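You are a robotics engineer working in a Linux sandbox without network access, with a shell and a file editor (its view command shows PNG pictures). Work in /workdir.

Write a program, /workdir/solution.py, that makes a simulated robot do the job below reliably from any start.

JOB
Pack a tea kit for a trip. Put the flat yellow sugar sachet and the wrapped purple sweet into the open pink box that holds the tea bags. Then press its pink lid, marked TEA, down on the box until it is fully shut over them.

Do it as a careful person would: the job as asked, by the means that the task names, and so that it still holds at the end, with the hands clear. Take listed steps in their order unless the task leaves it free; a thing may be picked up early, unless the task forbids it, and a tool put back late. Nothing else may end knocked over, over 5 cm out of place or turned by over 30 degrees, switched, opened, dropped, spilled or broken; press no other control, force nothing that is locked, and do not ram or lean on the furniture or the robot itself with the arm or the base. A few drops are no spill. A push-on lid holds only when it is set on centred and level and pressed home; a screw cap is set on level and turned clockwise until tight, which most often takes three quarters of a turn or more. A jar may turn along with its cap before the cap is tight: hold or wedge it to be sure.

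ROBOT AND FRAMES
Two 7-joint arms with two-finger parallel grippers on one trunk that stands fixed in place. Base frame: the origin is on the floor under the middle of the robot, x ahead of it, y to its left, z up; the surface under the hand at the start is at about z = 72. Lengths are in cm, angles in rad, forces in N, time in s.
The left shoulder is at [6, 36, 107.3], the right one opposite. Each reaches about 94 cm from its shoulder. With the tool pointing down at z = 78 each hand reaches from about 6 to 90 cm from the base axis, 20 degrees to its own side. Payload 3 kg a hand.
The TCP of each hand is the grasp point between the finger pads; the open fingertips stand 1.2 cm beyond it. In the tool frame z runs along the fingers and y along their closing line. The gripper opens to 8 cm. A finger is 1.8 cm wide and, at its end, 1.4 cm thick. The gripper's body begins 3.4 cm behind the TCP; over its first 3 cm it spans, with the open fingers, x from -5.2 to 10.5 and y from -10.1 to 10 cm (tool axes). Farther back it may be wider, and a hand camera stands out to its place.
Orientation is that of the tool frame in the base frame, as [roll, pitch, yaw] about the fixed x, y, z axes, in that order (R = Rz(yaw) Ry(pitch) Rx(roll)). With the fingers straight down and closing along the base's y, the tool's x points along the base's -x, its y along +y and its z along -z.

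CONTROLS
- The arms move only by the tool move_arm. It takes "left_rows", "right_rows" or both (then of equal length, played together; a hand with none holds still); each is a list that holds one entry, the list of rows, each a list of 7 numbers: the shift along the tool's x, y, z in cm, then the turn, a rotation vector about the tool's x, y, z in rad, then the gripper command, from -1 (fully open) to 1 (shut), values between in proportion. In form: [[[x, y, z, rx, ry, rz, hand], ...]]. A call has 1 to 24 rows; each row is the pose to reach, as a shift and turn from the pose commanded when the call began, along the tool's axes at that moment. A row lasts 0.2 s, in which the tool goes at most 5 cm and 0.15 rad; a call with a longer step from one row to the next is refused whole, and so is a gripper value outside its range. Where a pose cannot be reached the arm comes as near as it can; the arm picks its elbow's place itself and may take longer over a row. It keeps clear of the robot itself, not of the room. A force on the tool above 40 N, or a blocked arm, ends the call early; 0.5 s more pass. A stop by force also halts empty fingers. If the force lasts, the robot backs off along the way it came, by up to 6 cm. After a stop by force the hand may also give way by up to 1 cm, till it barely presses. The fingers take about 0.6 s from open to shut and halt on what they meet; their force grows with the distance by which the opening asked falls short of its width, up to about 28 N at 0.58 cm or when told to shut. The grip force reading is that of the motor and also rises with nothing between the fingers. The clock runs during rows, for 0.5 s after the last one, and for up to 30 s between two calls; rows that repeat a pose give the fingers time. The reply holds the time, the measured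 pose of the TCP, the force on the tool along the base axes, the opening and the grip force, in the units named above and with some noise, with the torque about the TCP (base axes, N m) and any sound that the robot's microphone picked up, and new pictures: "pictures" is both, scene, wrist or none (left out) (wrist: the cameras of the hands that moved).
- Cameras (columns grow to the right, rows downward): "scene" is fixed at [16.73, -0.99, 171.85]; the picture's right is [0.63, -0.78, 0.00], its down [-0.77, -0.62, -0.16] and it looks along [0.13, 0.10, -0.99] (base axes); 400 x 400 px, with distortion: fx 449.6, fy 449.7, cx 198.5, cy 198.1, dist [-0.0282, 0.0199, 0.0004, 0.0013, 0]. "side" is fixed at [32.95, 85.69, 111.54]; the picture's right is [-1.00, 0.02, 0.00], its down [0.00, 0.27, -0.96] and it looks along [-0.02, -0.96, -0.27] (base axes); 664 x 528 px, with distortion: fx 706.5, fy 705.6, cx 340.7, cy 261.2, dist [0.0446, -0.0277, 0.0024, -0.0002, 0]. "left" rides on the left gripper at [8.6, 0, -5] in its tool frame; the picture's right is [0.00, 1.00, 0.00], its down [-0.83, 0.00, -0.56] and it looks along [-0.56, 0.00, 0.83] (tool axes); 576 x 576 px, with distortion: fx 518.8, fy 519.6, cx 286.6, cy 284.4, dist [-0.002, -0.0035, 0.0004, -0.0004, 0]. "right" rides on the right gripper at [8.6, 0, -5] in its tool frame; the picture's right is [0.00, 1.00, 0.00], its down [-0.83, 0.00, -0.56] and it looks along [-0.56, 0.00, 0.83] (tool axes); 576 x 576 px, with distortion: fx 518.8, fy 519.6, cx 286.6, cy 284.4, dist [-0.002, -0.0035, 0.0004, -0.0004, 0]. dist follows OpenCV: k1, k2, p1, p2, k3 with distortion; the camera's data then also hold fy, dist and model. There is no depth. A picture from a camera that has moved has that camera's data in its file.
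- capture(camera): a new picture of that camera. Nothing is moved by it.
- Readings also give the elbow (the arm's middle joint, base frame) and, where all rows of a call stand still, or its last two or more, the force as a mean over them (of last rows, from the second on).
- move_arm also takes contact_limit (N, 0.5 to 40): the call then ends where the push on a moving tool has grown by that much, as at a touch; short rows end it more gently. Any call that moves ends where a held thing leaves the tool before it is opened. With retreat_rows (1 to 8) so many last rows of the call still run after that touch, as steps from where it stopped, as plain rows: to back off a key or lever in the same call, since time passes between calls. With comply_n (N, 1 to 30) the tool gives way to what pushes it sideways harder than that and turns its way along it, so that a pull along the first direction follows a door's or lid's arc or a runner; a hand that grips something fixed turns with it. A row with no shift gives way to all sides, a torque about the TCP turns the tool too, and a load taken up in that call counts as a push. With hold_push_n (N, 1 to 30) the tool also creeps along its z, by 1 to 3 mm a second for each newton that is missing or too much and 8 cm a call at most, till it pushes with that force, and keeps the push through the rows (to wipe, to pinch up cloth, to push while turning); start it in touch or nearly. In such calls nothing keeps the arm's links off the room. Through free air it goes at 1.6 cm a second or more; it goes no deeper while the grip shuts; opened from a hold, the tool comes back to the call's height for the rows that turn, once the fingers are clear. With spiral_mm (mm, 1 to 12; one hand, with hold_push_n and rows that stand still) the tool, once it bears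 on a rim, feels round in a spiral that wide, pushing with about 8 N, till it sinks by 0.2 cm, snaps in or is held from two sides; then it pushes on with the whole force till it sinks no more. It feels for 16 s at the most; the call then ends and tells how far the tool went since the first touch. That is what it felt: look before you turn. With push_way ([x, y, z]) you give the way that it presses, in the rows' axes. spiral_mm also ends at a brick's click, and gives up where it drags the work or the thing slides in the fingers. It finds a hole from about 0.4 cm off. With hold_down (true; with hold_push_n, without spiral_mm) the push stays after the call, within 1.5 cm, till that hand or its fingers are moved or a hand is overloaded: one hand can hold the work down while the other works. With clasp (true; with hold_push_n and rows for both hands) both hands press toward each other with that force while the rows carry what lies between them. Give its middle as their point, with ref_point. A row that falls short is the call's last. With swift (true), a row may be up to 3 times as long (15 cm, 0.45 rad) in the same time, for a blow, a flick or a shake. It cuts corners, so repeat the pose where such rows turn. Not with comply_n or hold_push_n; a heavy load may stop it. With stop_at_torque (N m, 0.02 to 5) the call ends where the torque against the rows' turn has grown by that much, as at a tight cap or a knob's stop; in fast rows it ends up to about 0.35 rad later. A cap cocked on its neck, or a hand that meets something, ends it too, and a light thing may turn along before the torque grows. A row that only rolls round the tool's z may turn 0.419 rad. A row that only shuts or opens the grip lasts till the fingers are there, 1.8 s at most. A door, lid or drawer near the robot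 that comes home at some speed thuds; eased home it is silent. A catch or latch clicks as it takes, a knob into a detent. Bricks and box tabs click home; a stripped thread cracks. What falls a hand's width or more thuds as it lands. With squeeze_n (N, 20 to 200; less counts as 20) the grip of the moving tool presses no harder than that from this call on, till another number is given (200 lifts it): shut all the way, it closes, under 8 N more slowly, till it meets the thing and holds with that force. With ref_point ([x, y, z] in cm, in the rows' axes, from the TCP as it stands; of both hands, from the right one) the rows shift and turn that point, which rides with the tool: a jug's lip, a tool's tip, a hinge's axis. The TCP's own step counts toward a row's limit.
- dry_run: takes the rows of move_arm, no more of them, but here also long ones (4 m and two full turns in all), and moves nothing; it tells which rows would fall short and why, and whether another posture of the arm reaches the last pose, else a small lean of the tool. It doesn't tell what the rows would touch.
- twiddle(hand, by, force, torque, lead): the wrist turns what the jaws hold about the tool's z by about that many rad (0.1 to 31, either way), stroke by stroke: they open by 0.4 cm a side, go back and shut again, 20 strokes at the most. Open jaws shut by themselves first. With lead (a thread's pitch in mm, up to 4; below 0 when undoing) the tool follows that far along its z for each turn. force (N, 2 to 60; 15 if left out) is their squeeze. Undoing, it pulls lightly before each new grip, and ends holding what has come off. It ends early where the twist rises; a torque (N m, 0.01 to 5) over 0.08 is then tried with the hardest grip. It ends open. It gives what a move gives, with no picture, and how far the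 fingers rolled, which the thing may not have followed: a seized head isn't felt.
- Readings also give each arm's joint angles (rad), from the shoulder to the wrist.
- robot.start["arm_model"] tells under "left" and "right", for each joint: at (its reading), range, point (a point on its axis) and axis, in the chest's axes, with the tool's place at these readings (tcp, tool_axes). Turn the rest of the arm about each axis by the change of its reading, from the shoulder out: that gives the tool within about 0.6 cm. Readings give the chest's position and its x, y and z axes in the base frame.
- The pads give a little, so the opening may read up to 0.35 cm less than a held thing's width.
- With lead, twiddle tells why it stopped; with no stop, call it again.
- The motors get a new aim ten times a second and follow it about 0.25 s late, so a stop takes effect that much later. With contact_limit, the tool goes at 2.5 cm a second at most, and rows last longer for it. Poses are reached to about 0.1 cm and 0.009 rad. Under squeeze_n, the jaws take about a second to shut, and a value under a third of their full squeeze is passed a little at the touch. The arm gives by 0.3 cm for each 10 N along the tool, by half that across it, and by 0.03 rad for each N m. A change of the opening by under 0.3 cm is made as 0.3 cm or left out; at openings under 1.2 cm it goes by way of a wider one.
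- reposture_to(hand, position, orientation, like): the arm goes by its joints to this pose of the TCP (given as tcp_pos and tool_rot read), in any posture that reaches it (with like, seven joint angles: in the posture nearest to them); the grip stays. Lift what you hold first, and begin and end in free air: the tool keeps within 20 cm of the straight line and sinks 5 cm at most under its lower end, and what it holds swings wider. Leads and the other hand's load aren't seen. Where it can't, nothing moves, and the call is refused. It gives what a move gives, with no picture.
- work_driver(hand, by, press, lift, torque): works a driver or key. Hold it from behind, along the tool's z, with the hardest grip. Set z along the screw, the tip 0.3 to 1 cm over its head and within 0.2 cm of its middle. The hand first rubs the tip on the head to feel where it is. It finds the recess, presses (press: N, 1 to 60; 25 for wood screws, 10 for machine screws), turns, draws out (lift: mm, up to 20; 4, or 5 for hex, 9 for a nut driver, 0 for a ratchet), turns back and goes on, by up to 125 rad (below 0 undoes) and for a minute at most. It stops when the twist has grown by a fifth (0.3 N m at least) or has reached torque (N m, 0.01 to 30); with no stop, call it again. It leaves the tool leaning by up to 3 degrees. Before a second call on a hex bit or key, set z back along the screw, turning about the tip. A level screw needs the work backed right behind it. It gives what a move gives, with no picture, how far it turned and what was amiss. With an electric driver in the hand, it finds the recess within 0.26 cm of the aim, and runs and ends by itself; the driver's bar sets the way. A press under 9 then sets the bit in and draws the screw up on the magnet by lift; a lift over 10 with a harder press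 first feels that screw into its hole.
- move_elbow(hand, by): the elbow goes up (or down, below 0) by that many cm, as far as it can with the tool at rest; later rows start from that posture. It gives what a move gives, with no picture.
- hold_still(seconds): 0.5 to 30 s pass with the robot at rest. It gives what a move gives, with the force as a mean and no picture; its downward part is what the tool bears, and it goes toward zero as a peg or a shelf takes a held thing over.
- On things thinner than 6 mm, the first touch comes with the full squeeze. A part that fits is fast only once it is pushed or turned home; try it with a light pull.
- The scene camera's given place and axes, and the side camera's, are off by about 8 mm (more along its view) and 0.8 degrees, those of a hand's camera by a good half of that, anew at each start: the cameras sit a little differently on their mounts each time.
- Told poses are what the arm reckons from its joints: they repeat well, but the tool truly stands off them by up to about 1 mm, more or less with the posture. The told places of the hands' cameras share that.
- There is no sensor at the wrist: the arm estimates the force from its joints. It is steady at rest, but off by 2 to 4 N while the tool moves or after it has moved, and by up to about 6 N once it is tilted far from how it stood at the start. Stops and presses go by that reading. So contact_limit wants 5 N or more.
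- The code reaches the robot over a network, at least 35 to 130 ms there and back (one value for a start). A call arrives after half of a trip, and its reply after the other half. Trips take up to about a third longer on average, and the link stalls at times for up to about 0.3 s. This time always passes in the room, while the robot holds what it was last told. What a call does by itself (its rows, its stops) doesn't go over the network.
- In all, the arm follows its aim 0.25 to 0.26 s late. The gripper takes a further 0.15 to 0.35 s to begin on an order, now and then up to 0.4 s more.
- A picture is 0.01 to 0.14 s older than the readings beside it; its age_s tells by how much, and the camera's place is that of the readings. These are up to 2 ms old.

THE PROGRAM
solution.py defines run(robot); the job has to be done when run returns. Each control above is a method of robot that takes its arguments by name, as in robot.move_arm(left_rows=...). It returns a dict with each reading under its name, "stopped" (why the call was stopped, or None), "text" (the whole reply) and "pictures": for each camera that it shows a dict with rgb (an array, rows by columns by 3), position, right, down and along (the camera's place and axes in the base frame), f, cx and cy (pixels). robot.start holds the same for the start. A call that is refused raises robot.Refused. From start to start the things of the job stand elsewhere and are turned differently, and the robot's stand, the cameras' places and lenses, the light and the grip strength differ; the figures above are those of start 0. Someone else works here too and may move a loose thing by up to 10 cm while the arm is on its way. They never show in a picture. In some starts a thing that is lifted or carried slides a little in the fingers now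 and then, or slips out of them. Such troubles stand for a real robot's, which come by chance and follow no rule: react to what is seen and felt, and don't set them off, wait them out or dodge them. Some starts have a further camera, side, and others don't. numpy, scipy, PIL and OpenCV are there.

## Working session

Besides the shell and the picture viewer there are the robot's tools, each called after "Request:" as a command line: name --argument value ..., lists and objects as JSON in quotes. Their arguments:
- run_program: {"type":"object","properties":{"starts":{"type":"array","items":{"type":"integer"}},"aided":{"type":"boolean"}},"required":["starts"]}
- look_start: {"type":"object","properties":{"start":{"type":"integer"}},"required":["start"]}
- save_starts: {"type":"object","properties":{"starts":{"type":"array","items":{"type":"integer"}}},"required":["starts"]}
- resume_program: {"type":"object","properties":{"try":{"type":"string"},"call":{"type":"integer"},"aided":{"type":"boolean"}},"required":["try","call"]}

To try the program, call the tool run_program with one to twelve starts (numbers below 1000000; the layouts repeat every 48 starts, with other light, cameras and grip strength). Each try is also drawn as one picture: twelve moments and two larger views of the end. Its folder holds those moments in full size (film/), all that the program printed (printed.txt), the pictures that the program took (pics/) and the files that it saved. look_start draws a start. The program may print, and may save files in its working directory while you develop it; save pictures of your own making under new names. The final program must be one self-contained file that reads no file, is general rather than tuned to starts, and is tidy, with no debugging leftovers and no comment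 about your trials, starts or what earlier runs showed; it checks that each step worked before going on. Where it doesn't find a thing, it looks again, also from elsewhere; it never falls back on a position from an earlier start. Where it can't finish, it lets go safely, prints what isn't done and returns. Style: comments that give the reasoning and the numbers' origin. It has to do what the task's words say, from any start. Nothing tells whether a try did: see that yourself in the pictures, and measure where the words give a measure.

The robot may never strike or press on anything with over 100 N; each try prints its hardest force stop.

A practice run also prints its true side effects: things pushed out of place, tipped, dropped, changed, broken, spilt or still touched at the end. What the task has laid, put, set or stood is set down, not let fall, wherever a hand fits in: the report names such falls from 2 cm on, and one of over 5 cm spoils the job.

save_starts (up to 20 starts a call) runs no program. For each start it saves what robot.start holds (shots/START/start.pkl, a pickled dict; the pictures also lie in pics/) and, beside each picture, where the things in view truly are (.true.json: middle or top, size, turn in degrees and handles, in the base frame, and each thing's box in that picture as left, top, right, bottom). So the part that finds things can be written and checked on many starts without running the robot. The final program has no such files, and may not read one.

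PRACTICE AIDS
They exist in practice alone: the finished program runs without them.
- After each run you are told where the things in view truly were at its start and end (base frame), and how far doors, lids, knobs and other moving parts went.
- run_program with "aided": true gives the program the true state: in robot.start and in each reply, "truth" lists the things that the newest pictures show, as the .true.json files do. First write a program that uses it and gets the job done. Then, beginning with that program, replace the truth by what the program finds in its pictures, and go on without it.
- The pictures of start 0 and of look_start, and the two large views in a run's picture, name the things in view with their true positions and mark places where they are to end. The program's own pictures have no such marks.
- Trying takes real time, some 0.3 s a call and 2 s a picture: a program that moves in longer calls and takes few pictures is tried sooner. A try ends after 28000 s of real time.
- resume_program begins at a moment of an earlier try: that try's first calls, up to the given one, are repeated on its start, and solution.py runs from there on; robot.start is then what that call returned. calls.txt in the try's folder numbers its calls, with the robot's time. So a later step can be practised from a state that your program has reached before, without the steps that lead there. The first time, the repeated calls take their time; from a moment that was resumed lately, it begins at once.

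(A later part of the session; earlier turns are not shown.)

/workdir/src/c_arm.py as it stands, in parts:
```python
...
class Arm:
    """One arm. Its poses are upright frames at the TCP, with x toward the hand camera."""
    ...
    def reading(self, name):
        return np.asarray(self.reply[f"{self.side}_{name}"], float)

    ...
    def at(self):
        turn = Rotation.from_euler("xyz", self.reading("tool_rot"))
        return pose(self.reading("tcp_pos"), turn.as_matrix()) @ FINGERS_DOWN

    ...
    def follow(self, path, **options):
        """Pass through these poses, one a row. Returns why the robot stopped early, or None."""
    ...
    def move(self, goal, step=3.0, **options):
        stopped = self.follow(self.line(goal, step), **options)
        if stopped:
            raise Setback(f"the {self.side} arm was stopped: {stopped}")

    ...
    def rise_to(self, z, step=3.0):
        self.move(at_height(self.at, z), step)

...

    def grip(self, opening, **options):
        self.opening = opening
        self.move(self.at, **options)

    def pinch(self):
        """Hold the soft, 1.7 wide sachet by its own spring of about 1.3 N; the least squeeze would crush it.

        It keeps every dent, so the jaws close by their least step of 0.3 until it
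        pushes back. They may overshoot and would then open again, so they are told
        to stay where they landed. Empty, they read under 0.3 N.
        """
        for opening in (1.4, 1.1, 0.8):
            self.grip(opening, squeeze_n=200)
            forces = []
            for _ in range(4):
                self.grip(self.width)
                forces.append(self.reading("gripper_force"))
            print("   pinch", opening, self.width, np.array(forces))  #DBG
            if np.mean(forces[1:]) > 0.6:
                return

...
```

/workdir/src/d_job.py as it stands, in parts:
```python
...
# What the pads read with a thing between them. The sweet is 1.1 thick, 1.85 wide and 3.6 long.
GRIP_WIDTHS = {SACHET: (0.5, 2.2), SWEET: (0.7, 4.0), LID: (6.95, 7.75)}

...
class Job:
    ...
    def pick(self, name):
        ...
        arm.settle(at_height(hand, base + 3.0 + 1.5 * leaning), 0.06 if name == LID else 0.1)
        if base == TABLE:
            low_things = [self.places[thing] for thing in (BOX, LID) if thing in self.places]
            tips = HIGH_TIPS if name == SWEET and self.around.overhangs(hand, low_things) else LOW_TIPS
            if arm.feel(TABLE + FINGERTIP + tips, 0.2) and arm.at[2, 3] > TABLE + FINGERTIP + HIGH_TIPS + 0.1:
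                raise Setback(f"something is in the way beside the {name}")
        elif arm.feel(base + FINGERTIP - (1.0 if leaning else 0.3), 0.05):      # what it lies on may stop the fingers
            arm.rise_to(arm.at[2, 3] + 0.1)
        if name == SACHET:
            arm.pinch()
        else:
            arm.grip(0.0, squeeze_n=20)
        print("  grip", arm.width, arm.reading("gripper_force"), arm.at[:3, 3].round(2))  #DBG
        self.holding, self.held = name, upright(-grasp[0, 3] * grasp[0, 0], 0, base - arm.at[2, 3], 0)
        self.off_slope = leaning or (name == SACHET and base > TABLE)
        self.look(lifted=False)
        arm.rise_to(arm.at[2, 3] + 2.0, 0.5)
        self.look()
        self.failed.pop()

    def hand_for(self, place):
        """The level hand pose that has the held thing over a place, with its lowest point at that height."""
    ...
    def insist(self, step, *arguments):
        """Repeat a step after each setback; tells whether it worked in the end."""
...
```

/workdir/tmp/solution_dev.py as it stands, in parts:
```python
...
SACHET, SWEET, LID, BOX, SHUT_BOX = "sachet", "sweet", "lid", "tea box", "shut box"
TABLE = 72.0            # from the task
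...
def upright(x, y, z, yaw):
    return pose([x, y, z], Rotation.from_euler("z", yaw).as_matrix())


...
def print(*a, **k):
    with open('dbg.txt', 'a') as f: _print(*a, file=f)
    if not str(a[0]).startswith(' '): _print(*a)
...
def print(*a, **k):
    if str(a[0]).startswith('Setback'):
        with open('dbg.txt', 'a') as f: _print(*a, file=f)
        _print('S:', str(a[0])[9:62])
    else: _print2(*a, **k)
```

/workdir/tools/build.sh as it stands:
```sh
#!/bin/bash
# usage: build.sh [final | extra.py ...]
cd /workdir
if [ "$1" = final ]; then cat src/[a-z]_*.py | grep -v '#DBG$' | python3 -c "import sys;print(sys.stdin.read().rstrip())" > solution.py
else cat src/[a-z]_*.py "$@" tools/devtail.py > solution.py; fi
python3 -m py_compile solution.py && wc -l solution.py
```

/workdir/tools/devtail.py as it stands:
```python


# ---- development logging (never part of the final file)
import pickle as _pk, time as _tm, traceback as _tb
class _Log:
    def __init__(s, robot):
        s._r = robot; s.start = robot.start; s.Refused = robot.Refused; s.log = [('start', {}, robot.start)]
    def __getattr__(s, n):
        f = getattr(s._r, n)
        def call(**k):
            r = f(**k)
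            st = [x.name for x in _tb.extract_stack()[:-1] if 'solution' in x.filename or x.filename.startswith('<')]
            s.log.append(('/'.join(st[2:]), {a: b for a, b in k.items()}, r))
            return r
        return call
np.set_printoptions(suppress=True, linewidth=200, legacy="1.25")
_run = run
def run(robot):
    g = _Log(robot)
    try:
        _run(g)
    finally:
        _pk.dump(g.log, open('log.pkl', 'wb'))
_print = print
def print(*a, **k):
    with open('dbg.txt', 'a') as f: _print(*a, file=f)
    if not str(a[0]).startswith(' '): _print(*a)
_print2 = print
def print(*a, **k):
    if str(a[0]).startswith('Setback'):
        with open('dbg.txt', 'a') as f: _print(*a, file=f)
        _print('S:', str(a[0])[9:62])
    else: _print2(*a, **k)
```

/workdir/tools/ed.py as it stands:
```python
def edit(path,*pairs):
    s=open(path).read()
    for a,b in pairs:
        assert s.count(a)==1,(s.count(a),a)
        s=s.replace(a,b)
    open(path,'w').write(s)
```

```bash
cd /workdir; cat runs/036_start161/dbg.txt runs/036_start170/dbg.txt
```

```text
  A 2.81>1.40/1.6 2.81>1.40/1.2 2.81>1.40/1.4 2.81>1.40/1.2 2.81>1.40/1.0 2.81>1.40/1.0 2.81>1.40/1.3 2.81>1.40/1.3 2.81>1.40/1.0 2.81>1.40/1.2 2.81>1.40/1.0 2.81>1.40/1.1 2.81>1.40/1.3 2.81>1.40/1.3 2.81>1.40/1.2 2.81>1.40/1.2 2.81>1.40/1.0 2.81>1.40/1.0 2.81>1.40/1.3 2.81>1.40/1.1 2.81>1.40/1.1 2.81>1.40/1.3 2.81>1.40/1.0 2.81>1.40/1.2
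  B 2.81>1.40/1.5 2.81>1.35/1.5 2.75>1.38/1.2 2.78>1.43/1.5 2.83>1.38/1.4 2.78>1.38/1.4 2.78>1.38/1.4 2.78>1.38/1.3 2.78>1.40/1.4 2.81>1.40/1.7 2.81>1.35/1.4 2.75>1.35/1.4 2.75>1.35/1.4 2.75>1.35/1.4 2.75>1.35/1.2 2.75>1.35/1.3 2.75>1.35/1.4 2.75>1.35/1.4 2.75>1.35/1.4 2.75>1.35/1.2 2.75>1.40/1.4 2.81>1.40/1.6 2.81>1.35/1.5 2.75>1.40/1.5
  C 1.92>1.40/1.1 1.92>1.40/1.2 1.92>1.40/1.3 1.92>1.40/1.0 1.92>1.40/1.1 1.92>1.40/1.1 1.92>1.40/1.0 1.92>1.40/1.0 1.92>1.40/1.2 1.92>1.40/1.1 1.92>1.40/1.3 1.92>1.40/1.0 1.92>1.40/1.0 1.92>1.40/1.0 1.92>1.40/1.3 1.92>1.40/1.3 1.92>1.40/1.2 1.92>1.40/1.2 1.92>1.40/1.0 1.92>1.40/1.1 1.92>1.40/1.3 1.92>1.40/1.1 1.92>1.40/1.3 1.92>1.40/1.2
  D 1.92>1.40/1.2 1.92>1.40/1.0 1.92>1.40/1.2 1.92>1.40/1.2 1.92>1.40/1.0 1.92>1.40/1.1 1.92>1.40/1.2 1.92>1.40/1.1 1.92>1.40/1.3 1.92>1.40/1.3 1.92>1.40/1.0 1.92>1.40/1.0 1.92>1.40/1.2 1.92>1.40/1.2 1.92>1.40/1.0 1.92>1.40/1.3 1.92>1.40/1.1 1.92>1.40/1.1 1.92>1.40/1.3 1.92>1.40/1.0 1.92>1.40/1.1 1.92>1.40/1.3 1.92>1.40/1.1 1.92>1.40/1.1
  E 2.81>1.51/2.6 2.81>1.51/2.7 2.81>1.27/3.3 2.78>1.27/3.2 2.78>1.27/3.3 2.78>1.27/3.8 2.78>1.27/3.2 2.78>1.27/3.3 2.78>1.27/3.4 2.78>1.27/3.2 2.78>1.27/3.4 2.78>1.27/3.4 2.78>1.27/3.4 2.78>1.27/3.4 2.78>1.27/3.4 2.78>1.27/3.4 2.78>1.27/3.4 2.78>1.27/3.3 2.78>1.27/3.3 2.78>1.43/3.3 2.81>1.51/3.0 2.81>1.51/2.8 2.81>1.51/2.6 2.81>1.51/2.6
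  F 1.81>1.43/1.0 1.73>1.43/1.4 1.73>1.43/1.3 1.73>1.43/1.3 1.73>1.43/1.3 1.73>1.43/1.3 1.73>1.43/1.4 1.73>1.43/1.3 1.73>1.43/1.4 1.73>1.43/1.4 1.73>1.43/1.4 1.73>1.43/1.4 1.73>1.43/1.4 1.73>1.43/1.4 1.73>1.43/1.4 1.73>1.43/1.4 1.73>1.43/1.4 1.73>1.43/1.4 1.73>1.43/1.4 1.73>1.43/1.4 1.73>1.43/1.4 1.73>1.43/1.4 1.73>1.43/1.4 1.73>1.43/1.4
  A 2.82>1.42/1.1 2.82>1.42/1.1 2.82>1.42/1.1 2.82>1.42/1.1 2.82>1.42/0.9 2.82>1.42/0.9 2.82>1.42/1.2 2.82>1.42/1.2 2.82>1.42/1.0 2.82>1.42/1.2 2.82>1.42/1.2 2.82>1.42/1.0 2.82>1.42/1.0 2.82>1.42/1.1 2.82>1.42/1.1 2.82>1.42/1.1 2.82>1.42/1.1 2.82>1.42/1.2 2.82>1.42/1.0 2.82>1.42/1.2 2.82>1.42/1.2 2.82>1.42/1.2 2.82>1.42/1.2 2.82>1.42/1.0
  B 2.82>1.42/1.6 2.82>1.42/1.3 2.82>1.43/1.3 2.83>1.46/1.3 2.76>1.36/1.3 2.76>1.35/1.1 2.75>1.35/1.1 2.75>1.35/1.1 2.75>1.35/1.4 2.75>1.35/1.2 2.75>1.35/1.4 2.75>1.35/1.2 2.75>1.35/1.4 2.75>1.35/1.2 2.75>1.45/1.1 2.85>1.45/1.3 2.85>1.38/1.3 2.77>1.39/1.3 2.79>1.39/1.3 2.79>1.39/1.3 2.79>1.39/1.3 2.79>1.42/1.4 2.82>1.44/1.4 2.84>1.46/1.4
  C 1.86>1.36/1.2 1.86>1.36/1.2 1.86>1.36/1.2 1.86>1.36/1.2 1.86>1.36/1.1 1.86>1.36/0.9 1.86>1.36/1.1 1.86>1.36/1.1 1.86>1.36/1.1 1.86>1.36/0.9 1.86>1.36/1.2 1.86>1.36/1.0 1.86>1.36/1.0 1.86>1.36/1.0 1.86>1.36/1.2 1.86>1.36/0.9 1.86>1.36/1.2 1.86>1.36/1.1 1.86>1.36/1.1 1.86>1.36/1.1 1.86>1.36/1.1 1.86>1.36/1.2 1.86>1.36/1.1 1.86>1.36/1.2
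  D 1.86>1.36/1.2 1.86>1.36/1.0 1.86>1.36/1.2 1.86>1.36/1.0 1.86>1.36/1.0 1.86>1.36/1.0 1.86>1.36/1.0 1.86>1.36/1.1 1.86>1.36/1.1 1.86>1.36/0.9 1.86>1.36/1.1 1.86>1.36/1.1 1.86>1.36/1.1 1.86>1.36/1.4 1.86>1.36/1.0 1.86>1.36/1.0 1.86>1.36/1.0 1.86>1.36/1.2 1.86>1.36/1.2 1.86>1.36/1.0 1.86>1.36/1.1 1.86>1.36/1.1 1.86>1.36/0.9 1.86>1.36/1.1
  E 2.76>1.56/2.5 2.76>1.56/2.6 2.76>1.41/2.6 2.81>1.51/2.6 2.81>1.51/2.6 2.81>1.41/2.8 2.81>1.51/2.8 2.81>1.51/2.6 2.81>1.51/2.7 2.81>1.51/2.7 2.81>1.41/2.9 2.81>1.51/2.7 2.81>1.51/2.9 2.81>1.51/2.6 2.81>1.51/2.6 2.81>1.51/2.8 2.81>1.41/3.0 2.81>1.51/2.6 2.81>1.51/2.8 2.81>1.51/2.5 2.81>1.51/2.5 2.81>1.51/2.7 2.81>1.51/2.5 2.81>1.41/3.1
  F 1.71>1.41/1.3 1.71>1.41/1.3 1.71>1.41/1.3 1.71>1.41/1.2 1.71>1.41/1.3 1.71>1.41/1.3 1.71>1.41/1.2 1.71>1.41/1.3 1.71>1.41/1.3 1.71>1.41/1.2 1.71>1.41/1.2 1.71>1.41/1.3 1.71>1.41/1.3 1.71>1.41/1.2 1.71>1.41/1.3 1.71>1.41/1.3 1.71>1.41/1.2 1.71>1.41/1.2 1.71>1.41/1.3 1.71>1.41/1.3 1.71>1.41/1.2 1.71>1.41/1.3 1.71>1.41/1.3 1.71>1.41/1.3
```

```bash
cd /workdir; cat > tools/x9.py <<'E'

class Stop(Exception): pass
def run(robot):
    job=Job(robot)
    def pinch(arm):
        mid=arm.at
        for s in (0,-3,3):
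            if s:
                arm.rise_to(mid[2,3]+1.5); arm.move(mid@upright(s,0,1.5,0)); arm.move(mid@upright(s,0,0,0),0.3)
            out=[]
            for w in (1.85,1.52,1.22):
                t=arm.reply['time']; arm.opening=w; st=arm.follow([arm.at],squeeze_n=200)
                out.append('%.2f>%.2f/%.1fs'%(w,arm.width,arm.reply['time']-t)+('!' if st else ''))
                if w<1.8:
                    f=[]
                    for _ in range(3):
                        arm.reply=robot.hold_still(seconds=0.5); f.append(float(arm.reading('gripper_force')))
                    out.append('F%.1f,%.1f,%.1f w%.2f'%(*f,arm.width))
            print(' X',s,' '.join(out))
            arm.grip(2.8)
        raise Stop
    Arm.pinch=pinch
    try:
        job.insist(job.find,BOX); job.contents=set(); job.insist(job.pick,SACHET)
    except Stop: pass
E
tools/build.sh tools/x9.py
```

```text
1302 solution.py
```

Request:
run_program --starts '[161,174,160,25,162,163,165,166]' --aided true

```text
start 161: the program ran to its end; ended at 106 s after 69 calls; force stops 0; side effects: none; picture: runs/037_start161/film.png
truly, at the start (base frame, cm): yellow sugar sachet middle [40.0, -10.0, 72.3]; pink tea box top [28.9, -0.9, 72.3], turned -128.0 degrees; wrapped sweet middle [29.8, 12.6, 72.5], turned -76.0 degrees; pink tea box middle [28.9, -0.9, 74.3], turned -128.0 degrees; gold-banded cup middle [54.2, 27.8, 75.5], turned 165.0 degrees; pink sugar box lid middle [61.5, -5.0, 76.5], turned 28.0 degrees; water bottle middle [70.0, -31.0, 82.6], turned -90.0 degrees; sponge middle [57.0, -28.0, 73.6]; pink sugar box middle [61.5, -5.0, 74.3], turned 28.0 degrees; gold-banded cup middle [56.6, 17.6, 75.5], turned 175.0 degrees; small paper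 scrap middle [70.4, 42.7, 72.1], its own corners [[69.9, 43.8, 72.1], [69.9, 41.6, 72.1], [70.9, 41.6, 72.1], [70.9, 43.8, 72.0]], 100% lying open; pink tea box lid middle [39.0, 29.0, 72.5], turned -90.0 degrees; tea bag middle [28.9, -0.9, 74.4]; tea bag middle [28.9, -0.9, 73.6]; teaspoon middle [59.0, -41.0, 72.7], turned -1.0 degrees; black napkin holder middle [72.5, 11.5, 75.7], turned -140.0 degrees
truly, at the end (base frame, cm): yellow sugar sachet middle [40.0, -10.1, 72.4]; wrapped sweet middle [29.8, 12.6, 72.5], turned -76.0 degrees; pink tea box middle [28.9, -0.9, 74.3], turned -128.0 degrees; tea bag middle [28.9, -0.9, 74.4]; pink sugar box middle [61.5, -5.0, 74.3], turned 28.0 degrees; pink sugar box lid middle [61.5, -5.0, 76.5], turned 28.0 degrees; sponge middle [57.0, -28.0, 73.6]; gold-banded cup middle [56.6, 17.6, 75.5], turned 175.0 degrees; black napkin holder middle [72.5, 11.5, 75.7], turned -140.0 degrees; water bottle middle [70.0, -31.0, 82.6], turned -90.0 degrees; pink tea box lid middle [39.0, 29.0, 72.5], turned -90.0 degrees; gold-banded cup middle [54.2, 27.8, 75.5], turned 165.0 degrees; teaspoon middle [60.0, -46.0, 72.7], turned 3.0 degrees; black kettle base middle [81.5, -8.0, 73.2], turned -90.0 degrees
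truly, parts that move: kettle base contact slides from 0 (shut) to 4 (open) mm: -0 at the start, -0 to -0 on the way, -0 at the end

start 174: the program ran to its end; ended at 105 s after 69 calls; force stops 0; side effects: none; picture: runs/037_start174/film.png
truly, at the start (base frame, cm): yellow sugar sachet middle [35.0, -15.0, 72.3]; pink tea box top [38.5, 5.5, 72.3], turned -70.0 degrees; wrapped sweet middle [27.3, -12.3, 72.5], turned -94.0 degrees; pink tea box middle [38.5, 5.5, 74.3], turned -70.0 degrees; lid middle [65.0, -36.0, 93.0], turned -90.0 degrees; pink sugar box lid middle [56.5, -10.0, 76.5], turned 28.0 degrees; gold-banded cup middle [49.2, 22.8, 75.5], turned 165.0 degrees; small paper scrap middle [65.4, 37.7, 72.1], its own corners [[64.9, 38.8, 72.1], [64.9, 36.6, 72.1], [65.9, 36.6, 72.1], [65.9, 38.8, 72.0]], 100% lying open; water bottle middle [65.0, -36.0, 82.6], turned -90.0 degrees; pink sugar box middle [56.5, -10.0, 74.3], turned 28.0 degrees; sponge middle [52.0, -33.0, 73.6]; gold-banded cup middle [51.6, 12.6, 75.5], turned 175.0 degrees; kettle base contact middle [76.5, -13.0, 74.6], slid to -0.0 (shut 0.0, open 0.4); pink tea box lid middle [34.0, 24.0, 72.5], turned -90.0 degrees; black napkin holder middle [67.5, 6.5, 75.7], turned -140.0 degrees; black kettle base middle [76.5, -13.0, 73.2], turned -90.0 degrees
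truly, at the end (base frame, cm): yellow sugar sachet middle [35.0, -15.0, 72.5]; wrapped sweet middle [27.3, -12.3, 72.5], turned -94.0 degrees; pink tea box middle [38.5, 5.5, 74.3], turned -70.0 degrees; tea bag middle [38.5, 5.5, 74.4]; pink sugar box middle [56.5, -10.0, 74.3], turned 28.0 degrees; pink sugar box lid middle [56.5, -10.0, 76.5], turned 28.0 degrees; sponge middle [52.0, -33.0, 73.6]; gold-banded cup middle [51.6, 12.6, 75.5], turned 175.0 degrees; teaspoon middle [55.0, -51.0, 72.7], turned 3.0 degrees; teaspoon middle [54.0, -46.0, 72.7], turned -1.0 degrees; black napkin holder middle [67.5, 6.5, 75.7], turned -140.0 degrees; pink tea box lid middle [34.0, 24.0, 72.5], turned -90.0 degrees; gold-banded cup middle [49.2, 22.8, 75.5], turned 165.0 degrees; black kettle base middle [76.5, -13.0, 73.2], turned -90.0 degrees
truly, parts that move: kettle base contact slides from 0 (shut) to 4 (open) mm: -0 at the start, -0 to -0 on the way, -0 at the end; kettle switch turns from 0 (shut) to 14 (open) degrees: 0 at the start, 0 to 0 on the way, 0 at the end

start 160: the program ran to its end; ended at 104 s after 69 calls; force stops 0; side effects: none; picture: runs/037_start160/film.png
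truly, at the start (base frame, cm): yellow sugar sachet middle [55.0, -15.0, 72.3]; pink tea box top [43.0, 12.5, 72.3], turned -24.0 degrees; wrapped sweet middle [56.3, 10.3, 72.5], turned -152.0 degrees; pink tea box middle [43.0, 12.5, 74.3], turned -24.0 degrees; tea bag middle [43.0, 12.5, 74.4]; tea bag middle [43.0, 12.5, 73.6]; tea bag middle [43.0, 12.5, 72.8]; pink tea box lid middle [54.0, 24.0, 72.5], turned -90.0 degrees; pink sugar box lid middle [76.5, -10.0, 76.5], turned 28.0 degrees; gold-banded cup middle [69.2, 22.9, 75.5], turned 165.0 degrees; pink sugar box middle [76.5, -10.0, 74.3], turned 28.0 degrees; gold-banded cup middle [71.6, 12.6, 75.5], turned 175.0 degrees
truly, at the end (base frame, cm): yellow sugar sachet middle [55.1, -14.9, 72.4]; wrapped sweet middle [56.3, 10.3, 72.5], turned -152.0 degrees; pink tea box middle [43.0, 12.5, 74.3], turned -24.0 degrees; pink sugar box middle [76.5, -10.0, 74.3], turned 28.0 degrees; pink sugar box lid middle [76.5, -10.0, 76.5], turned 28.0 degrees; sponge middle [72.0, -33.0, 73.6]; tea bag middle [43.0, 12.5, 74.4]; gold-banded cup middle [71.6, 12.6, 75.5], turned 175.0 degrees; black napkin holder middle [87.5, 6.5, 75.7], turned -140.0 degrees; water bottle middle [85.0, -36.0, 82.6], turned -90.0 degrees; pink tea box lid middle [54.0, 24.0, 72.5], turned -90.0 degrees; teaspoon middle [74.0, -46.0, 72.7], turned -1.0 degrees; gold-banded cup middle [69.2, 22.9, 75.5], turned 165.0 degrees; black kettle base middle [96.5, -13.0, 73.2], turned -90.0 degrees; lid middle [85.0, -36.0, 93.0], turned -90.0 degrees; teaspoon middle [75.0, -51.0, 72.7], turned 3.0 degrees
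truly, parts that move: kettle base contact slides from 0 (shut) to 4 (open) mm: -0 at the start, -0 to -0 on the way, -0 at the end

start 25: the program ran to its end; ended at 102 s after 70 calls; force stops 0; side effects: none; picture: runs/037_start25/film.png
truly, at the start (base frame, cm): yellow sugar sachet middle [35.0, -10.0, 72.3]; pink tea box top [36.0, 16.1, 72.3], turned 102.0 degrees; wrapped sweet middle [22.8, 19.0, 72.5], turned -98.0 degrees; pink tea box middle [36.0, 16.1, 74.3], turned 102.0 degrees; pink sugar box lid middle [56.5, -5.0, 76.5], turned 28.0 degrees; gold-banded cup middle [49.2, 27.9, 75.5], turned 165.0 degrees; pink sugar box middle [56.5, -5.0, 74.3], turned 28.0 degrees; black napkin holder middle [67.5, 11.5, 75.7], turned -140.0 degrees; small paper scrap middle [65.4, 42.7, 72.1], its own corners [[64.9, 43.8, 72.1], [64.9, 41.6, 72.1], [65.9, 41.6, 72.1], [65.9, 43.8, 72.0]], 100% lying open; gold-banded cup middle [51.6, 17.6, 75.5], turned 175.0 degrees; pink tea box lid middle [34.0, 29.0, 72.5], turned -90.0 degrees; lid middle [65.0, -31.0, 93.0], turned -90.0 degrees; kettle base contact middle [76.5, -8.0, 74.6], slid to -0.0 (shut 0.0, open 0.4); black kettle base middle [76.5, -8.0, 73.2], turned -90.0 degrees; tea bag middle [36.0, 16.1, 74.4]; water bottle middle [65.0, -31.0, 82.6], turned -90.0 degrees
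truly, at the end (base frame, cm): yellow sugar sachet middle [35.0, -9.9, 72.4]; pink tea box top [36.0, 16.1, 72.3], turned 102.0 degrees; wrapped sweet middle [22.8, 19.0, 72.5], turned -98.0 degrees; pink tea box middle [36.0, 16.1, 74.3], turned 102.0 degrees; pink sugar box middle [56.5, -5.0, 74.3], turned 28.0 degrees; pink sugar box lid middle [56.5, -5.0, 76.5], turned 28.0 degrees; sponge middle [52.0, -28.0, 73.6]; tea bag middle [36.0, 16.1, 74.4]; gold-banded cup middle [51.6, 17.6, 75.5], turned 175.0 degrees; teaspoon middle [54.0, -41.0, 72.7], turned -1.0 degrees; water bottle middle [65.0, -31.0, 82.6], turned -90.0 degrees; pink tea box lid middle [34.0, 29.0, 72.5], turned -90.0 degrees; black napkin holder middle [67.5, 11.5, 75.7], turned -140.0 degrees; small paper scrap middle [65.4, 42.7, 72.1], its own corners [[64.9, 43.8, 72.1], [64.9, 41.6, 72.1], [65.9, 41.6, 72.1], [65.9, 43.8, 72.0]], 100% lying open; lid middle [65.0, -31.0, 93.0], turned -90.0 degrees; gold-banded cup middle [49.2, 27.9, 75.5], turned 165.0 degrees
truly, parts that move: kettle base contact slides from 0 (shut) to 4 (open) mm: -0 at the start, -0 to -0 on the way, -0 at the end

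start 162: the program ran to its end; ended at 114 s after 71 calls; force stops 0; side effects: none; picture: runs/037_start162/film.png
truly, at the start (base frame, cm): yellow sugar sachet middle [40.0, -5.0, 72.3]; pink tea box top [32.9, 13.6, 72.3], turned -169.0 degrees; wrapped sweet middle [50.9, 14.7, 72.5], turned 138.0 degrees; pink tea box middle [32.9, 13.6, 74.3], turned -169.0 degrees; pink sugar box lid middle [61.5, 0.0, 76.5], turned 28.0 degrees; pink tea box lid middle [39.0, 34.0, 72.5], turned -90.0 degrees; pink sugar box middle [61.5, 0.0, 74.3], turned 28.0 degrees; gold-banded cup middle [54.2, 32.8, 75.5], turned 165.0 degrees; sponge middle [57.0, -23.0, 73.6]; water bottle middle [70.0, -26.0, 82.6], turned -90.0 degrees; gold-banded cup middle [56.6, 22.6, 75.5], turned 175.0 degrees; tea bag middle [32.9, 13.6, 74.4]; kettle base contact middle [81.5, -3.0, 74.6], slid to -0.0 (shut 0.0, open 0.4); black kettle base middle [81.5, -3.0, 73.2], turned -90.0 degrees; small paper scrap middle [70.4, 47.7, 72.1], its own corners [[69.9, 48.8, 72.1], [69.9, 46.6, 72.1], [70.9, 46.6, 72.1], [70.9, 48.8, 72.0]], 100% lying open; black napkin holder middle [72.5, 16.5, 75.7], turned -140.0 degrees
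truly, at the end (base frame, cm): yellow sugar sachet middle [40.1, -5.0, 72.6]; pink tea box top [32.9, 13.6, 72.3], turned -169.0 degrees; wrapped sweet middle [50.9, 14.7, 72.5], turned 138.0 degrees; pink tea box middle [32.9, 13.6, 74.3], turned -169.0 degrees; tea bag middle [32.9, 13.6, 74.4]; pink sugar box middle [61.5, 0.0, 74.3], turned 28.0 degrees; pink sugar box lid middle [61.5, 0.0, 76.5], turned 28.0 degrees; sponge middle [57.0, -23.0, 73.6]; gold-banded cup middle [56.6, 22.6, 75.5], turned 175.0 degrees; pink tea box lid middle [39.0, 34.0, 72.5], turned -90.0 degrees; gold-banded cup middle [54.2, 32.8, 75.5], turned 165.0 degrees; black napkin holder middle [72.5, 16.5, 75.7], turned -140.0 degrees; small paper scrap middle [70.4, 47.7, 72.1], its own corners [[69.9, 48.8, 72.1], [69.9, 46.6, 72.1], [70.9, 46.6, 72.1], [70.9, 48.8, 72.0]], 100% lying open
truly, parts that move: kettle base contact slides from 0 (shut) to 4 (open) mm: -0 at the start, -0 to -0 on the way, -0 at the end

start 163: the program ran to its end; ended at 106 s after 69 calls; force stops 0; side effects: none; picture: runs/037_start163/film.png
truly, at the start (base frame, cm): yellow sugar sachet middle [45.0, -15.0, 72.3]; pink tea box top [34.9, 10.1, 72.3], turned -37.0 degrees; wrapped sweet middle [34.6, -1.0, 72.5], turned -71.0 degrees; pink tea box middle [34.9, 10.1, 74.3], turned -37.0 degrees; pink sugar box lid middle [66.5, -10.0, 76.5], turned 28.0 degrees; pink tea box lid middle [44.0, 24.0, 72.5], turned -90.0 degrees; gold-banded cup middle [59.2, 22.8, 75.5], turned 165.0 degrees; pink sugar box middle [66.5, -10.0, 74.3], turned 28.0 degrees; tea bag middle [34.9, 10.1, 74.4]; tea bag middle [34.9, 10.1, 73.6]; gold-banded cup middle [61.6, 12.6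, 75.5], turned 175.0 degrees; sponge middle [62.0, -33.0, 73.6]; small paper scrap middle [75.4, 37.7, 72.1], its own corners [[74.9, 38.8, 72.1], [74.9, 36.6, 72.1], [75.9, 36.6, 72.1], [75.9, 38.8, 72.0]], 100% lying open; black napkin holder middle [77.5, 6.5, 75.7], turned -140.0 degrees
truly, at the end (base frame, cm): yellow sugar sachet middle [45.0, -14.9, 72.4]; pink tea box top [34.9, 10.1, 72.3], turned -37.0 degrees; wrapped sweet middle [34.6, -1.0, 72.5], turned -71.0 degrees; pink tea box middle [34.9, 10.1, 74.3], turned -37.0 degrees; pink sugar box middle [66.5, -10.0, 74.3], turned 28.0 degrees; pink sugar box lid middle [66.5, -10.0, 76.5], turned 28.0 degrees; sponge middle [62.0, -33.0, 73.6]; tea bag middle [34.9, 10.1, 74.4]; gold-banded cup middle [61.6, 12.6, 75.5], turned 175.0 degrees; black napkin holder middle [77.5, 6.5, 75.7], turned -140.0 degrees; pink tea box lid middle [44.0, 24.0, 72.5], turned -90.0 degrees; teaspoon middle [64.0, -46.0, 72.7], turned -1.0 degrees; gold-banded cup middle [59.2, 22.8, 75.5], turned 165.0 degrees; teaspoon middle [65.0, -51.0, 72.7], turned 3.0 degrees
truly, parts that move: kettle base contact slides from 0 (shut) to 4 (open) mm: -0 at the start, -0 to -0 on the way, -0 at the end

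start 165: the program ran to its end; ended at 103 s after 70 calls; force stops 0; side effects: none; picture: runs/037_start165/film.png
truly, at the start (base frame, cm): yellow sugar sachet middle [45.0, -10.0, 72.3]; pink tea box top [33.5, 2.0, 72.3], turned 91.0 degrees; wrapped sweet middle [37.8, -22.5, 72.5], turned -45.0 degrees; pink tea box middle [33.5, 2.0, 74.3], turned 91.0 degrees; sponge middle [62.0, -28.0, 73.6]; pink sugar box lid middle [66.5, -5.0, 76.5], turned 28.0 degrees; water bottle middle [75.0, -31.0, 82.6], turned -90.0 degrees; pink sugar box middle [66.5, -5.0, 74.3], turned 28.0 degrees; gold-banded cup middle [59.2, 27.9, 75.5], turned 165.0 degrees; gold-banded cup middle [61.6, 17.6, 75.5], turned 175.0 degrees; tea bag middle [33.5, 2.0, 74.4]; pink tea box lid middle [44.0, 29.0, 72.5], turned -90.0 degrees; teaspoon middle [64.0, -41.0, 72.7], turned -1.0 degrees; black napkin holder middle [77.5, 11.5, 75.7], turned -140.0 degrees
truly, at the end (base frame, cm): yellow sugar sachet middle [45.1, -10.0, 72.4]; pink tea box top [33.5, 2.0, 72.3], turned 91.0 degrees; wrapped sweet middle [37.8, -22.5, 72.5], turned -45.0 degrees; pink tea box middle [33.5, 2.0, 74.3], turned 91.0 degrees; tea bag middle [33.5, 2.0, 74.4]; pink sugar box middle [66.5, -5.0, 74.3], turned 28.0 degrees; pink sugar box lid middle [66.5, -5.0, 76.5], turned 28.0 degrees; sponge middle [62.0, -28.0, 73.6]; gold-banded cup middle [61.6, 17.6, 75.5], turned 175.0 degrees; black napkin holder middle [77.5, 11.5, 75.7], turned -140.0 degrees; pink tea box lid middle [44.0, 29.0, 72.5], turned -90.0 degrees; teaspoon middle [64.0, -41.0, 72.7], turned -1.0 degrees; gold-banded cup middle [59.2, 27.9, 75.5], turned 165.0 degrees; black kettle base middle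 [86.5, -8.0, 73.2], turned -90.0 degrees; teaspoon middle [65.0, -46.0, 72.7], turned 3.0 degrees
truly, parts that move: kettle base contact slides from 0 (shut) to 4 (open) mm: -0 at the start, -0 to -0 on the way, -0 at the end

start 166: the program ran to its end; ended at 102 s after 69 calls; force stops 0; side effects: none; picture: runs/037_start166/film.png
truly, at the start (base frame, cm): yellow sugar sachet middle [40.0, -15.0, 72.3]; pink tea box top [31.8, 9.2, 72.3], turned 30.0 degrees; wrapped sweet middle [30.0, 0.2, 72.5], turned -64.0 degrees; pink tea box middle [31.8, 9.2, 74.3], turned 30.0 degrees; pink sugar box lid middle [61.5, -10.0, 76.5], turned 28.0 degrees; pink sugar box middle [61.5, -10.0, 74.3], turned 28.0 degrees; gold-banded cup middle [54.2, 22.8, 75.5], turned 165.0 degrees; small paper scrap middle [70.4, 37.7, 72.1], its own corners [[69.9, 38.8, 72.1], [69.9, 36.6, 72.1], [70.9, 36.6, 72.1], [70.9, 38.8, 72.0]], 100% lying open; gold-banded cup middle [56.6, 12.6, 75.5], turned 175.0 degrees; water bottle middle [70.0, -36.0, 82.6], turned -90.0 degrees; pink tea box lid middle [39.0, 24.0, 72.5], turned -90.0 degrees; black napkin holder middle [72.5, 6.5, 75.7], turned -140.0 degrees; sponge middle [57.0, -33.0, 73.6]; kettle base contact middle [81.5, -13.0, 74.6], slid to -0.0 (shut 0.0, open 0.4); black kettle base middle [81.5, -13.0, 73.2], turned -90.0 degrees; tea bag middle [31.8, 9.2, 74.4]
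truly, at the end (base frame, cm): yellow sugar sachet middle [40.0, -15.0, 72.4]; pink tea box top [31.8, 9.2, 72.3], turned 30.0 degrees; wrapped sweet middle [30.0, 0.2, 72.5], turned -64.0 degrees; pink tea box middle [31.8, 9.2, 74.3], turned 30.0 degrees; pink sugar box middle [61.5, -10.0, 74.3], turned 28.0 degrees; pink sugar box lid middle [61.5, -10.0, 76.5], turned 28.0 degrees; sponge middle [57.0, -33.0, 73.6]; tea bag middle [31.8, 9.2, 73.6]; tea bag middle [31.8, 9.2, 72.8]; tea bag middle [31.8, 9.2, 74.4]; gold-banded cup middle [56.6, 12.6, 75.5], turned 175.0 degrees; black napkin holder middle [72.5, 6.5, 75.7], turned -140.0 degrees; water bottle middle [70.0, -36.0, 82.6], turned -90.0 degrees; teaspoon middle [60.0, -51.0, 72.7], turned 3.0 degrees; pink tea box lid middle [39.0, 24.0, 72.5], turned -90.0 degrees; teaspoon middle [59.0, -46.0, 72.7], turned -1.0 degrees
truly, parts that move: kettle base contact slides from 0 (shut) to 4 (open) mm: -0 at the start, -0 to -0 on the way, -0 at the end
```

```bash
cd /workdir; grep " X" runs/037*/dbg.txt | cut -c10-
```

```text
start160/dbg.txt: X 0 1.85>1.89/1.1s 1.52>1.51/1.3s F0.3,0.5,0.3 w1.51 1.22>1.05/1.1s F1.3,2.3,2.0 w1.05
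start160/dbg.txt: X -3 1.85>1.85/0.9s 1.52>1.34/1.3s F1.2,1.1,0.8 w1.34 1.22>1.09/0.9s F1.0,1.0,0.5 w1.07
start160/dbg.txt: X 3 1.85>1.89/1.1s 1.52>1.49/1.2s F1.0,0.5,0.9 w1.49 1.22>1.05/0.9s F1.6,1.6,1.3 w1.05
start161/dbg.txt: X 0 1.85>1.81/1.5s 1.52>1.35/1.2s F1.2,1.0,1.2 w1.35 1.22>1.19/1.3s F1.6,1.8,1.2 w1.19
start161/dbg.txt: X -3 1.85>1.89/1.3s 1.52>1.51/1.3s F0.8,1.1,1.0 w1.51 1.22>1.19/1.7s F0.9,0.7,1.2 w1.19
start161/dbg.txt: X 3 1.85>1.89/1.3s 1.52>1.51/1.3s F0.5,0.8,0.9 w1.51 1.22>1.05/1.3s F2.1,1.7,1.3 w1.05
start162/dbg.txt: X 0 1.85>1.83/1.1s 1.52>1.41/1.4s F0.1,0.1,0.1 w1.53 1.22>1.24/1.3s F0.2,0.1,0.0 w1.24
start162/dbg.txt: X -3 1.85>1.85/1.2s 1.52>1.55/1.4s F0.9,0.6,1.2 w1.55 1.22>1.26/1.8s F0.0,0.1,0.0 w1.26
start162/dbg.txt: X 3 1.85>1.85/1.0s 1.52>1.55/1.3s F0.0,0.2,0.0 w1.55 1.22>1.26/1.3s F0.0,0.1,0.0 w1.26
start163/dbg.txt: X 0 1.85>1.83/1.2s 1.52>1.53/1.2s F0.7,0.9,1.0 w1.53 1.22>1.18/1.2s F1.3,1.3,1.5 w1.18
start163/dbg.txt: X -3 1.85>1.87/0.9s 1.52>1.49/1.3s F0.4,0.8,0.7 w1.49 1.22>1.24/1.2s F1.2,1.1,1.3 w1.22
start163/dbg.txt: X 3 1.85>1.81/1.1s 1.52>1.45/1.2s F1.2,0.7,0.7 w1.45 1.22>1.18/1.2s F1.2,1.1,1.1 w1.15
start165/dbg.txt: X 0 1.85>1.89/1.0s 1.52>1.52/1.2s F0.9,0.4,0.9 w1.52 1.22>1.20/1.1s F1.4,1.3,1.9 w1.17
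start165/dbg.txt: X -3 1.85>1.89/1.0s 1.52>1.52/1.2s F0.5,0.1,0.9 w1.52 1.22>1.20/0.9s F0.8,1.9,1.0 w1.17
start165/dbg.txt: X 3 1.85>1.86/0.9s 1.52>1.36/1.3s F0.6,1.1,1.0 w1.36 1.22>1.13/1.1s F1.3,1.3,1.0 w1.13
start166/dbg.txt: X 0 1.85>1.86/1.2s 1.52>1.31/1.2s F0.5,0.2,0.1 w1.52 1.22>1.17/1.0s F0.9,1.8,1.4 w1.15
start166/dbg.txt: X -3 1.85>1.86/0.9s 1.52>1.33/1.3s F0.0,0.0,0.1 w1.63 1.22>0.99/1.2s F0.9,1.0,0.3 w1.20
start166/dbg.txt: X 3 1.85>1.79/1.2s 1.52>1.42/1.1s F0.9,1.1,0.9 w1.42 1.22>1.17/1.1s F1.4,0.8,1.3 w1.15
start174/dbg.txt: X 0 1.85>1.89/1.2s 1.52>1.52/1.3s F1.0,0.2,1.2 w1.52 1.22>1.08/0.9s F1.5,2.2,2.1 w1.07
start174/dbg.txt: X -3 1.85>1.87/1.2s 1.52>1.50/1.2s F1.0,0.3,0.4 w1.50 1.22>1.05/1.2s F1.0,1.0,1.6 w1.04
start174/dbg.txt: X 3 1.85>1.85/0.9s 1.52>0.65/1.4s F0.0,0.1,0.1 w1.48 1.22>1.18/1.2s F0.2,0.1,0.0 w1.18
start25/dbg.txt: X 0 1.85>1.82/1.2s 1.52>1.54/1.2s F1.2,1.2,1.1 w1.54 1.22>1.16/1.1s F1.6,1.3,1.4 w1.16
start25/dbg.txt: X -3 1.85>1.86/1.1s 1.52>1.48/1.3s F0.3,0.3,0.6 w1.48 1.22>1.24/1.1s F2.0,0.8,1.5 w1.22
start25/dbg.txt: X 3 1.85>1.82/1.1s 1.52>1.54/1.0s F0.4,0.8,0.5 w1.54 1.22>1.16/1.2s F1.3,1.1,1.1 w1.16
```

```bash
cd /workdir; cp -r src tmp/src_v6; python3 - <<'E'
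import sys; sys.path.insert(0,'tools'); from ed import edit
edit('src/c_arm.py',
('''    def grip(self, opening, **options):
        self.opening = opening
        self.move(self.at, **options)
''','''    def grip(self, opening, **options):
        self.opening = opening
        self.follow([self.at], **options)
'''),
('''        pushes back. They may overshoot and would then open again, so they are told
        to stay where they landed. Empty, they read under 0.3 N.
        """
        for opening in (1.4, 1.1, 0.8):
''','''        pushes back. At the touch they may overshoot by 0.2 and would then open again,
        so they are told to stay where they landed. Empty, they read under 0.3 N.
        """
        for opening in (1.4, 1.1, 0.8, 0.5):
'''),
('self.grip(self.width)\n','self.grip(max(self.width, opening - 0.2))\n'))
edit('src/d_job.py',
('SACHET: (0.5, 2.2)','SACHET: (0.2, 2.2)'),
('''        if name == SACHET:
            arm.pinch()
        else:
            arm.grip(0.0, squeeze_n=20)
        print("  grip", arm.width, arm.reading("gripper_force"), arm.at[:3, 3].round(2))  #DBG
        self.holding, self.held = name, upright(-grasp[0, 3] * grasp[0, 0], 0, base - arm.at[2, 3], 0)
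        self.off_slope = leaning or (name == SACHET and base > TABLE)
''','''        self.holding, self.held = name, upright(-grasp[0, 3] * grasp[0, 0], 0, base - arm.at[2, 3], 0)
        self.off_slope = leaning or (name == SACHET and base > TABLE)
        if name == SACHET:
            arm.pinch()
        else:
            arm.grip(0.0, squeeze_n=20)
        print("  grip", arm.width, arm.reading("gripper_force"), arm.at[:3, 3].round(2))  #DBG
'''))
E
grep -n "grip" runs/035_start17[0-3]/dbg.txt | head -20; cd tools; python3 calls.py 035_start170 | grep -B1 -A0 "pick/grip"
```

```text
runs/035_start170/dbg.txt:12:  grip 1.42 1.4 [44.91 -9.97 73.37]
runs/035_start170/dbg.txt:31:  grip 1.56 19.9 [ 49.12 -19.88  73.36]
runs/035_start170/dbg.txt:47:  grip 1.54 19.9 [ 47.44 -16.09  73.4 ]
runs/035_start170/dbg.txt:70:  grip 7.35 20.0 [43.98 28.87 73.39]
runs/035_start171/dbg.txt:12:  grip 1.22 0.8 [44.97 -5.06 73.31]
runs/035_start171/dbg.txt:31:  grip 1.54 17.9 [ 39.16 -13.44  73.41]
runs/035_start171/dbg.txt:54:  grip 7.36 17.1 [44.04 33.89 73.37]
runs/035_start173/dbg.txt:12:  grip 1.44 1.0 [ 45.   -10.08  73.46]
runs/035_start173/dbg.txt:31:  grip 1.54 20.8 [ 44.83 -18.26  73.4 ]
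runs/035_start173/dbg.txt:54:  grip 7.35 17.3 [44.05 28.93 73.33]
76 fetch/pick/feel/follow l 133.0 [49.11, -19.88, 73.35] [-1.2, -0.3, 1.0] 3.62 0.1 
77 pick/grip/move/follow l 134.9 [49.12, -19.88, 73.36] [-1.2, -0.4, 0.9] 1.56 19.9 
--
104 fetch/pick/feel/follow l 184.4 [47.45, -16.1, 73.39] [-0.3, -1.0, -0.8] 2.75 0.0 
105 pick/grip/move/follow l 186.0 [47.44, -16.09, 73.4] [-0.3, -0.9, -0.8] 1.54 19.9 
--
142 fetch/pick/feel/follow l 253.2 [43.97, 28.87, 73.39] [-1.6, -0.3, 1.8] 7.97 0.0 
143 pick/grip/move/follow l 254.8 [43.98, 28.87, 73.39] [-1.4, -0.3, 1.9] 7.35 20.0 
```

```bash
cd /workdir; grep -A6 "pinch 0.8" runs/035_start174/dbg.txt; tools/build.sh /dev/null
```

```text
   pinch 0.8 0.6 [6.4 3.3 3.3 2.6]
  grip 0.6 2.6 [ 34.88 -15.03  73.43]
   held sachet 4.9 [-0.95  0.96] 0.994 0.85
   held sachet 4.91 [-0.97  0.93] 1.004 0.85
  carry 1.2
   held sachet 4.91 [-0.86  1.03] 1.009 0.86
   box [-0.034  0.028 -0.    -0.    -0.    -0.   ] 0.99
1277 solution.py
```

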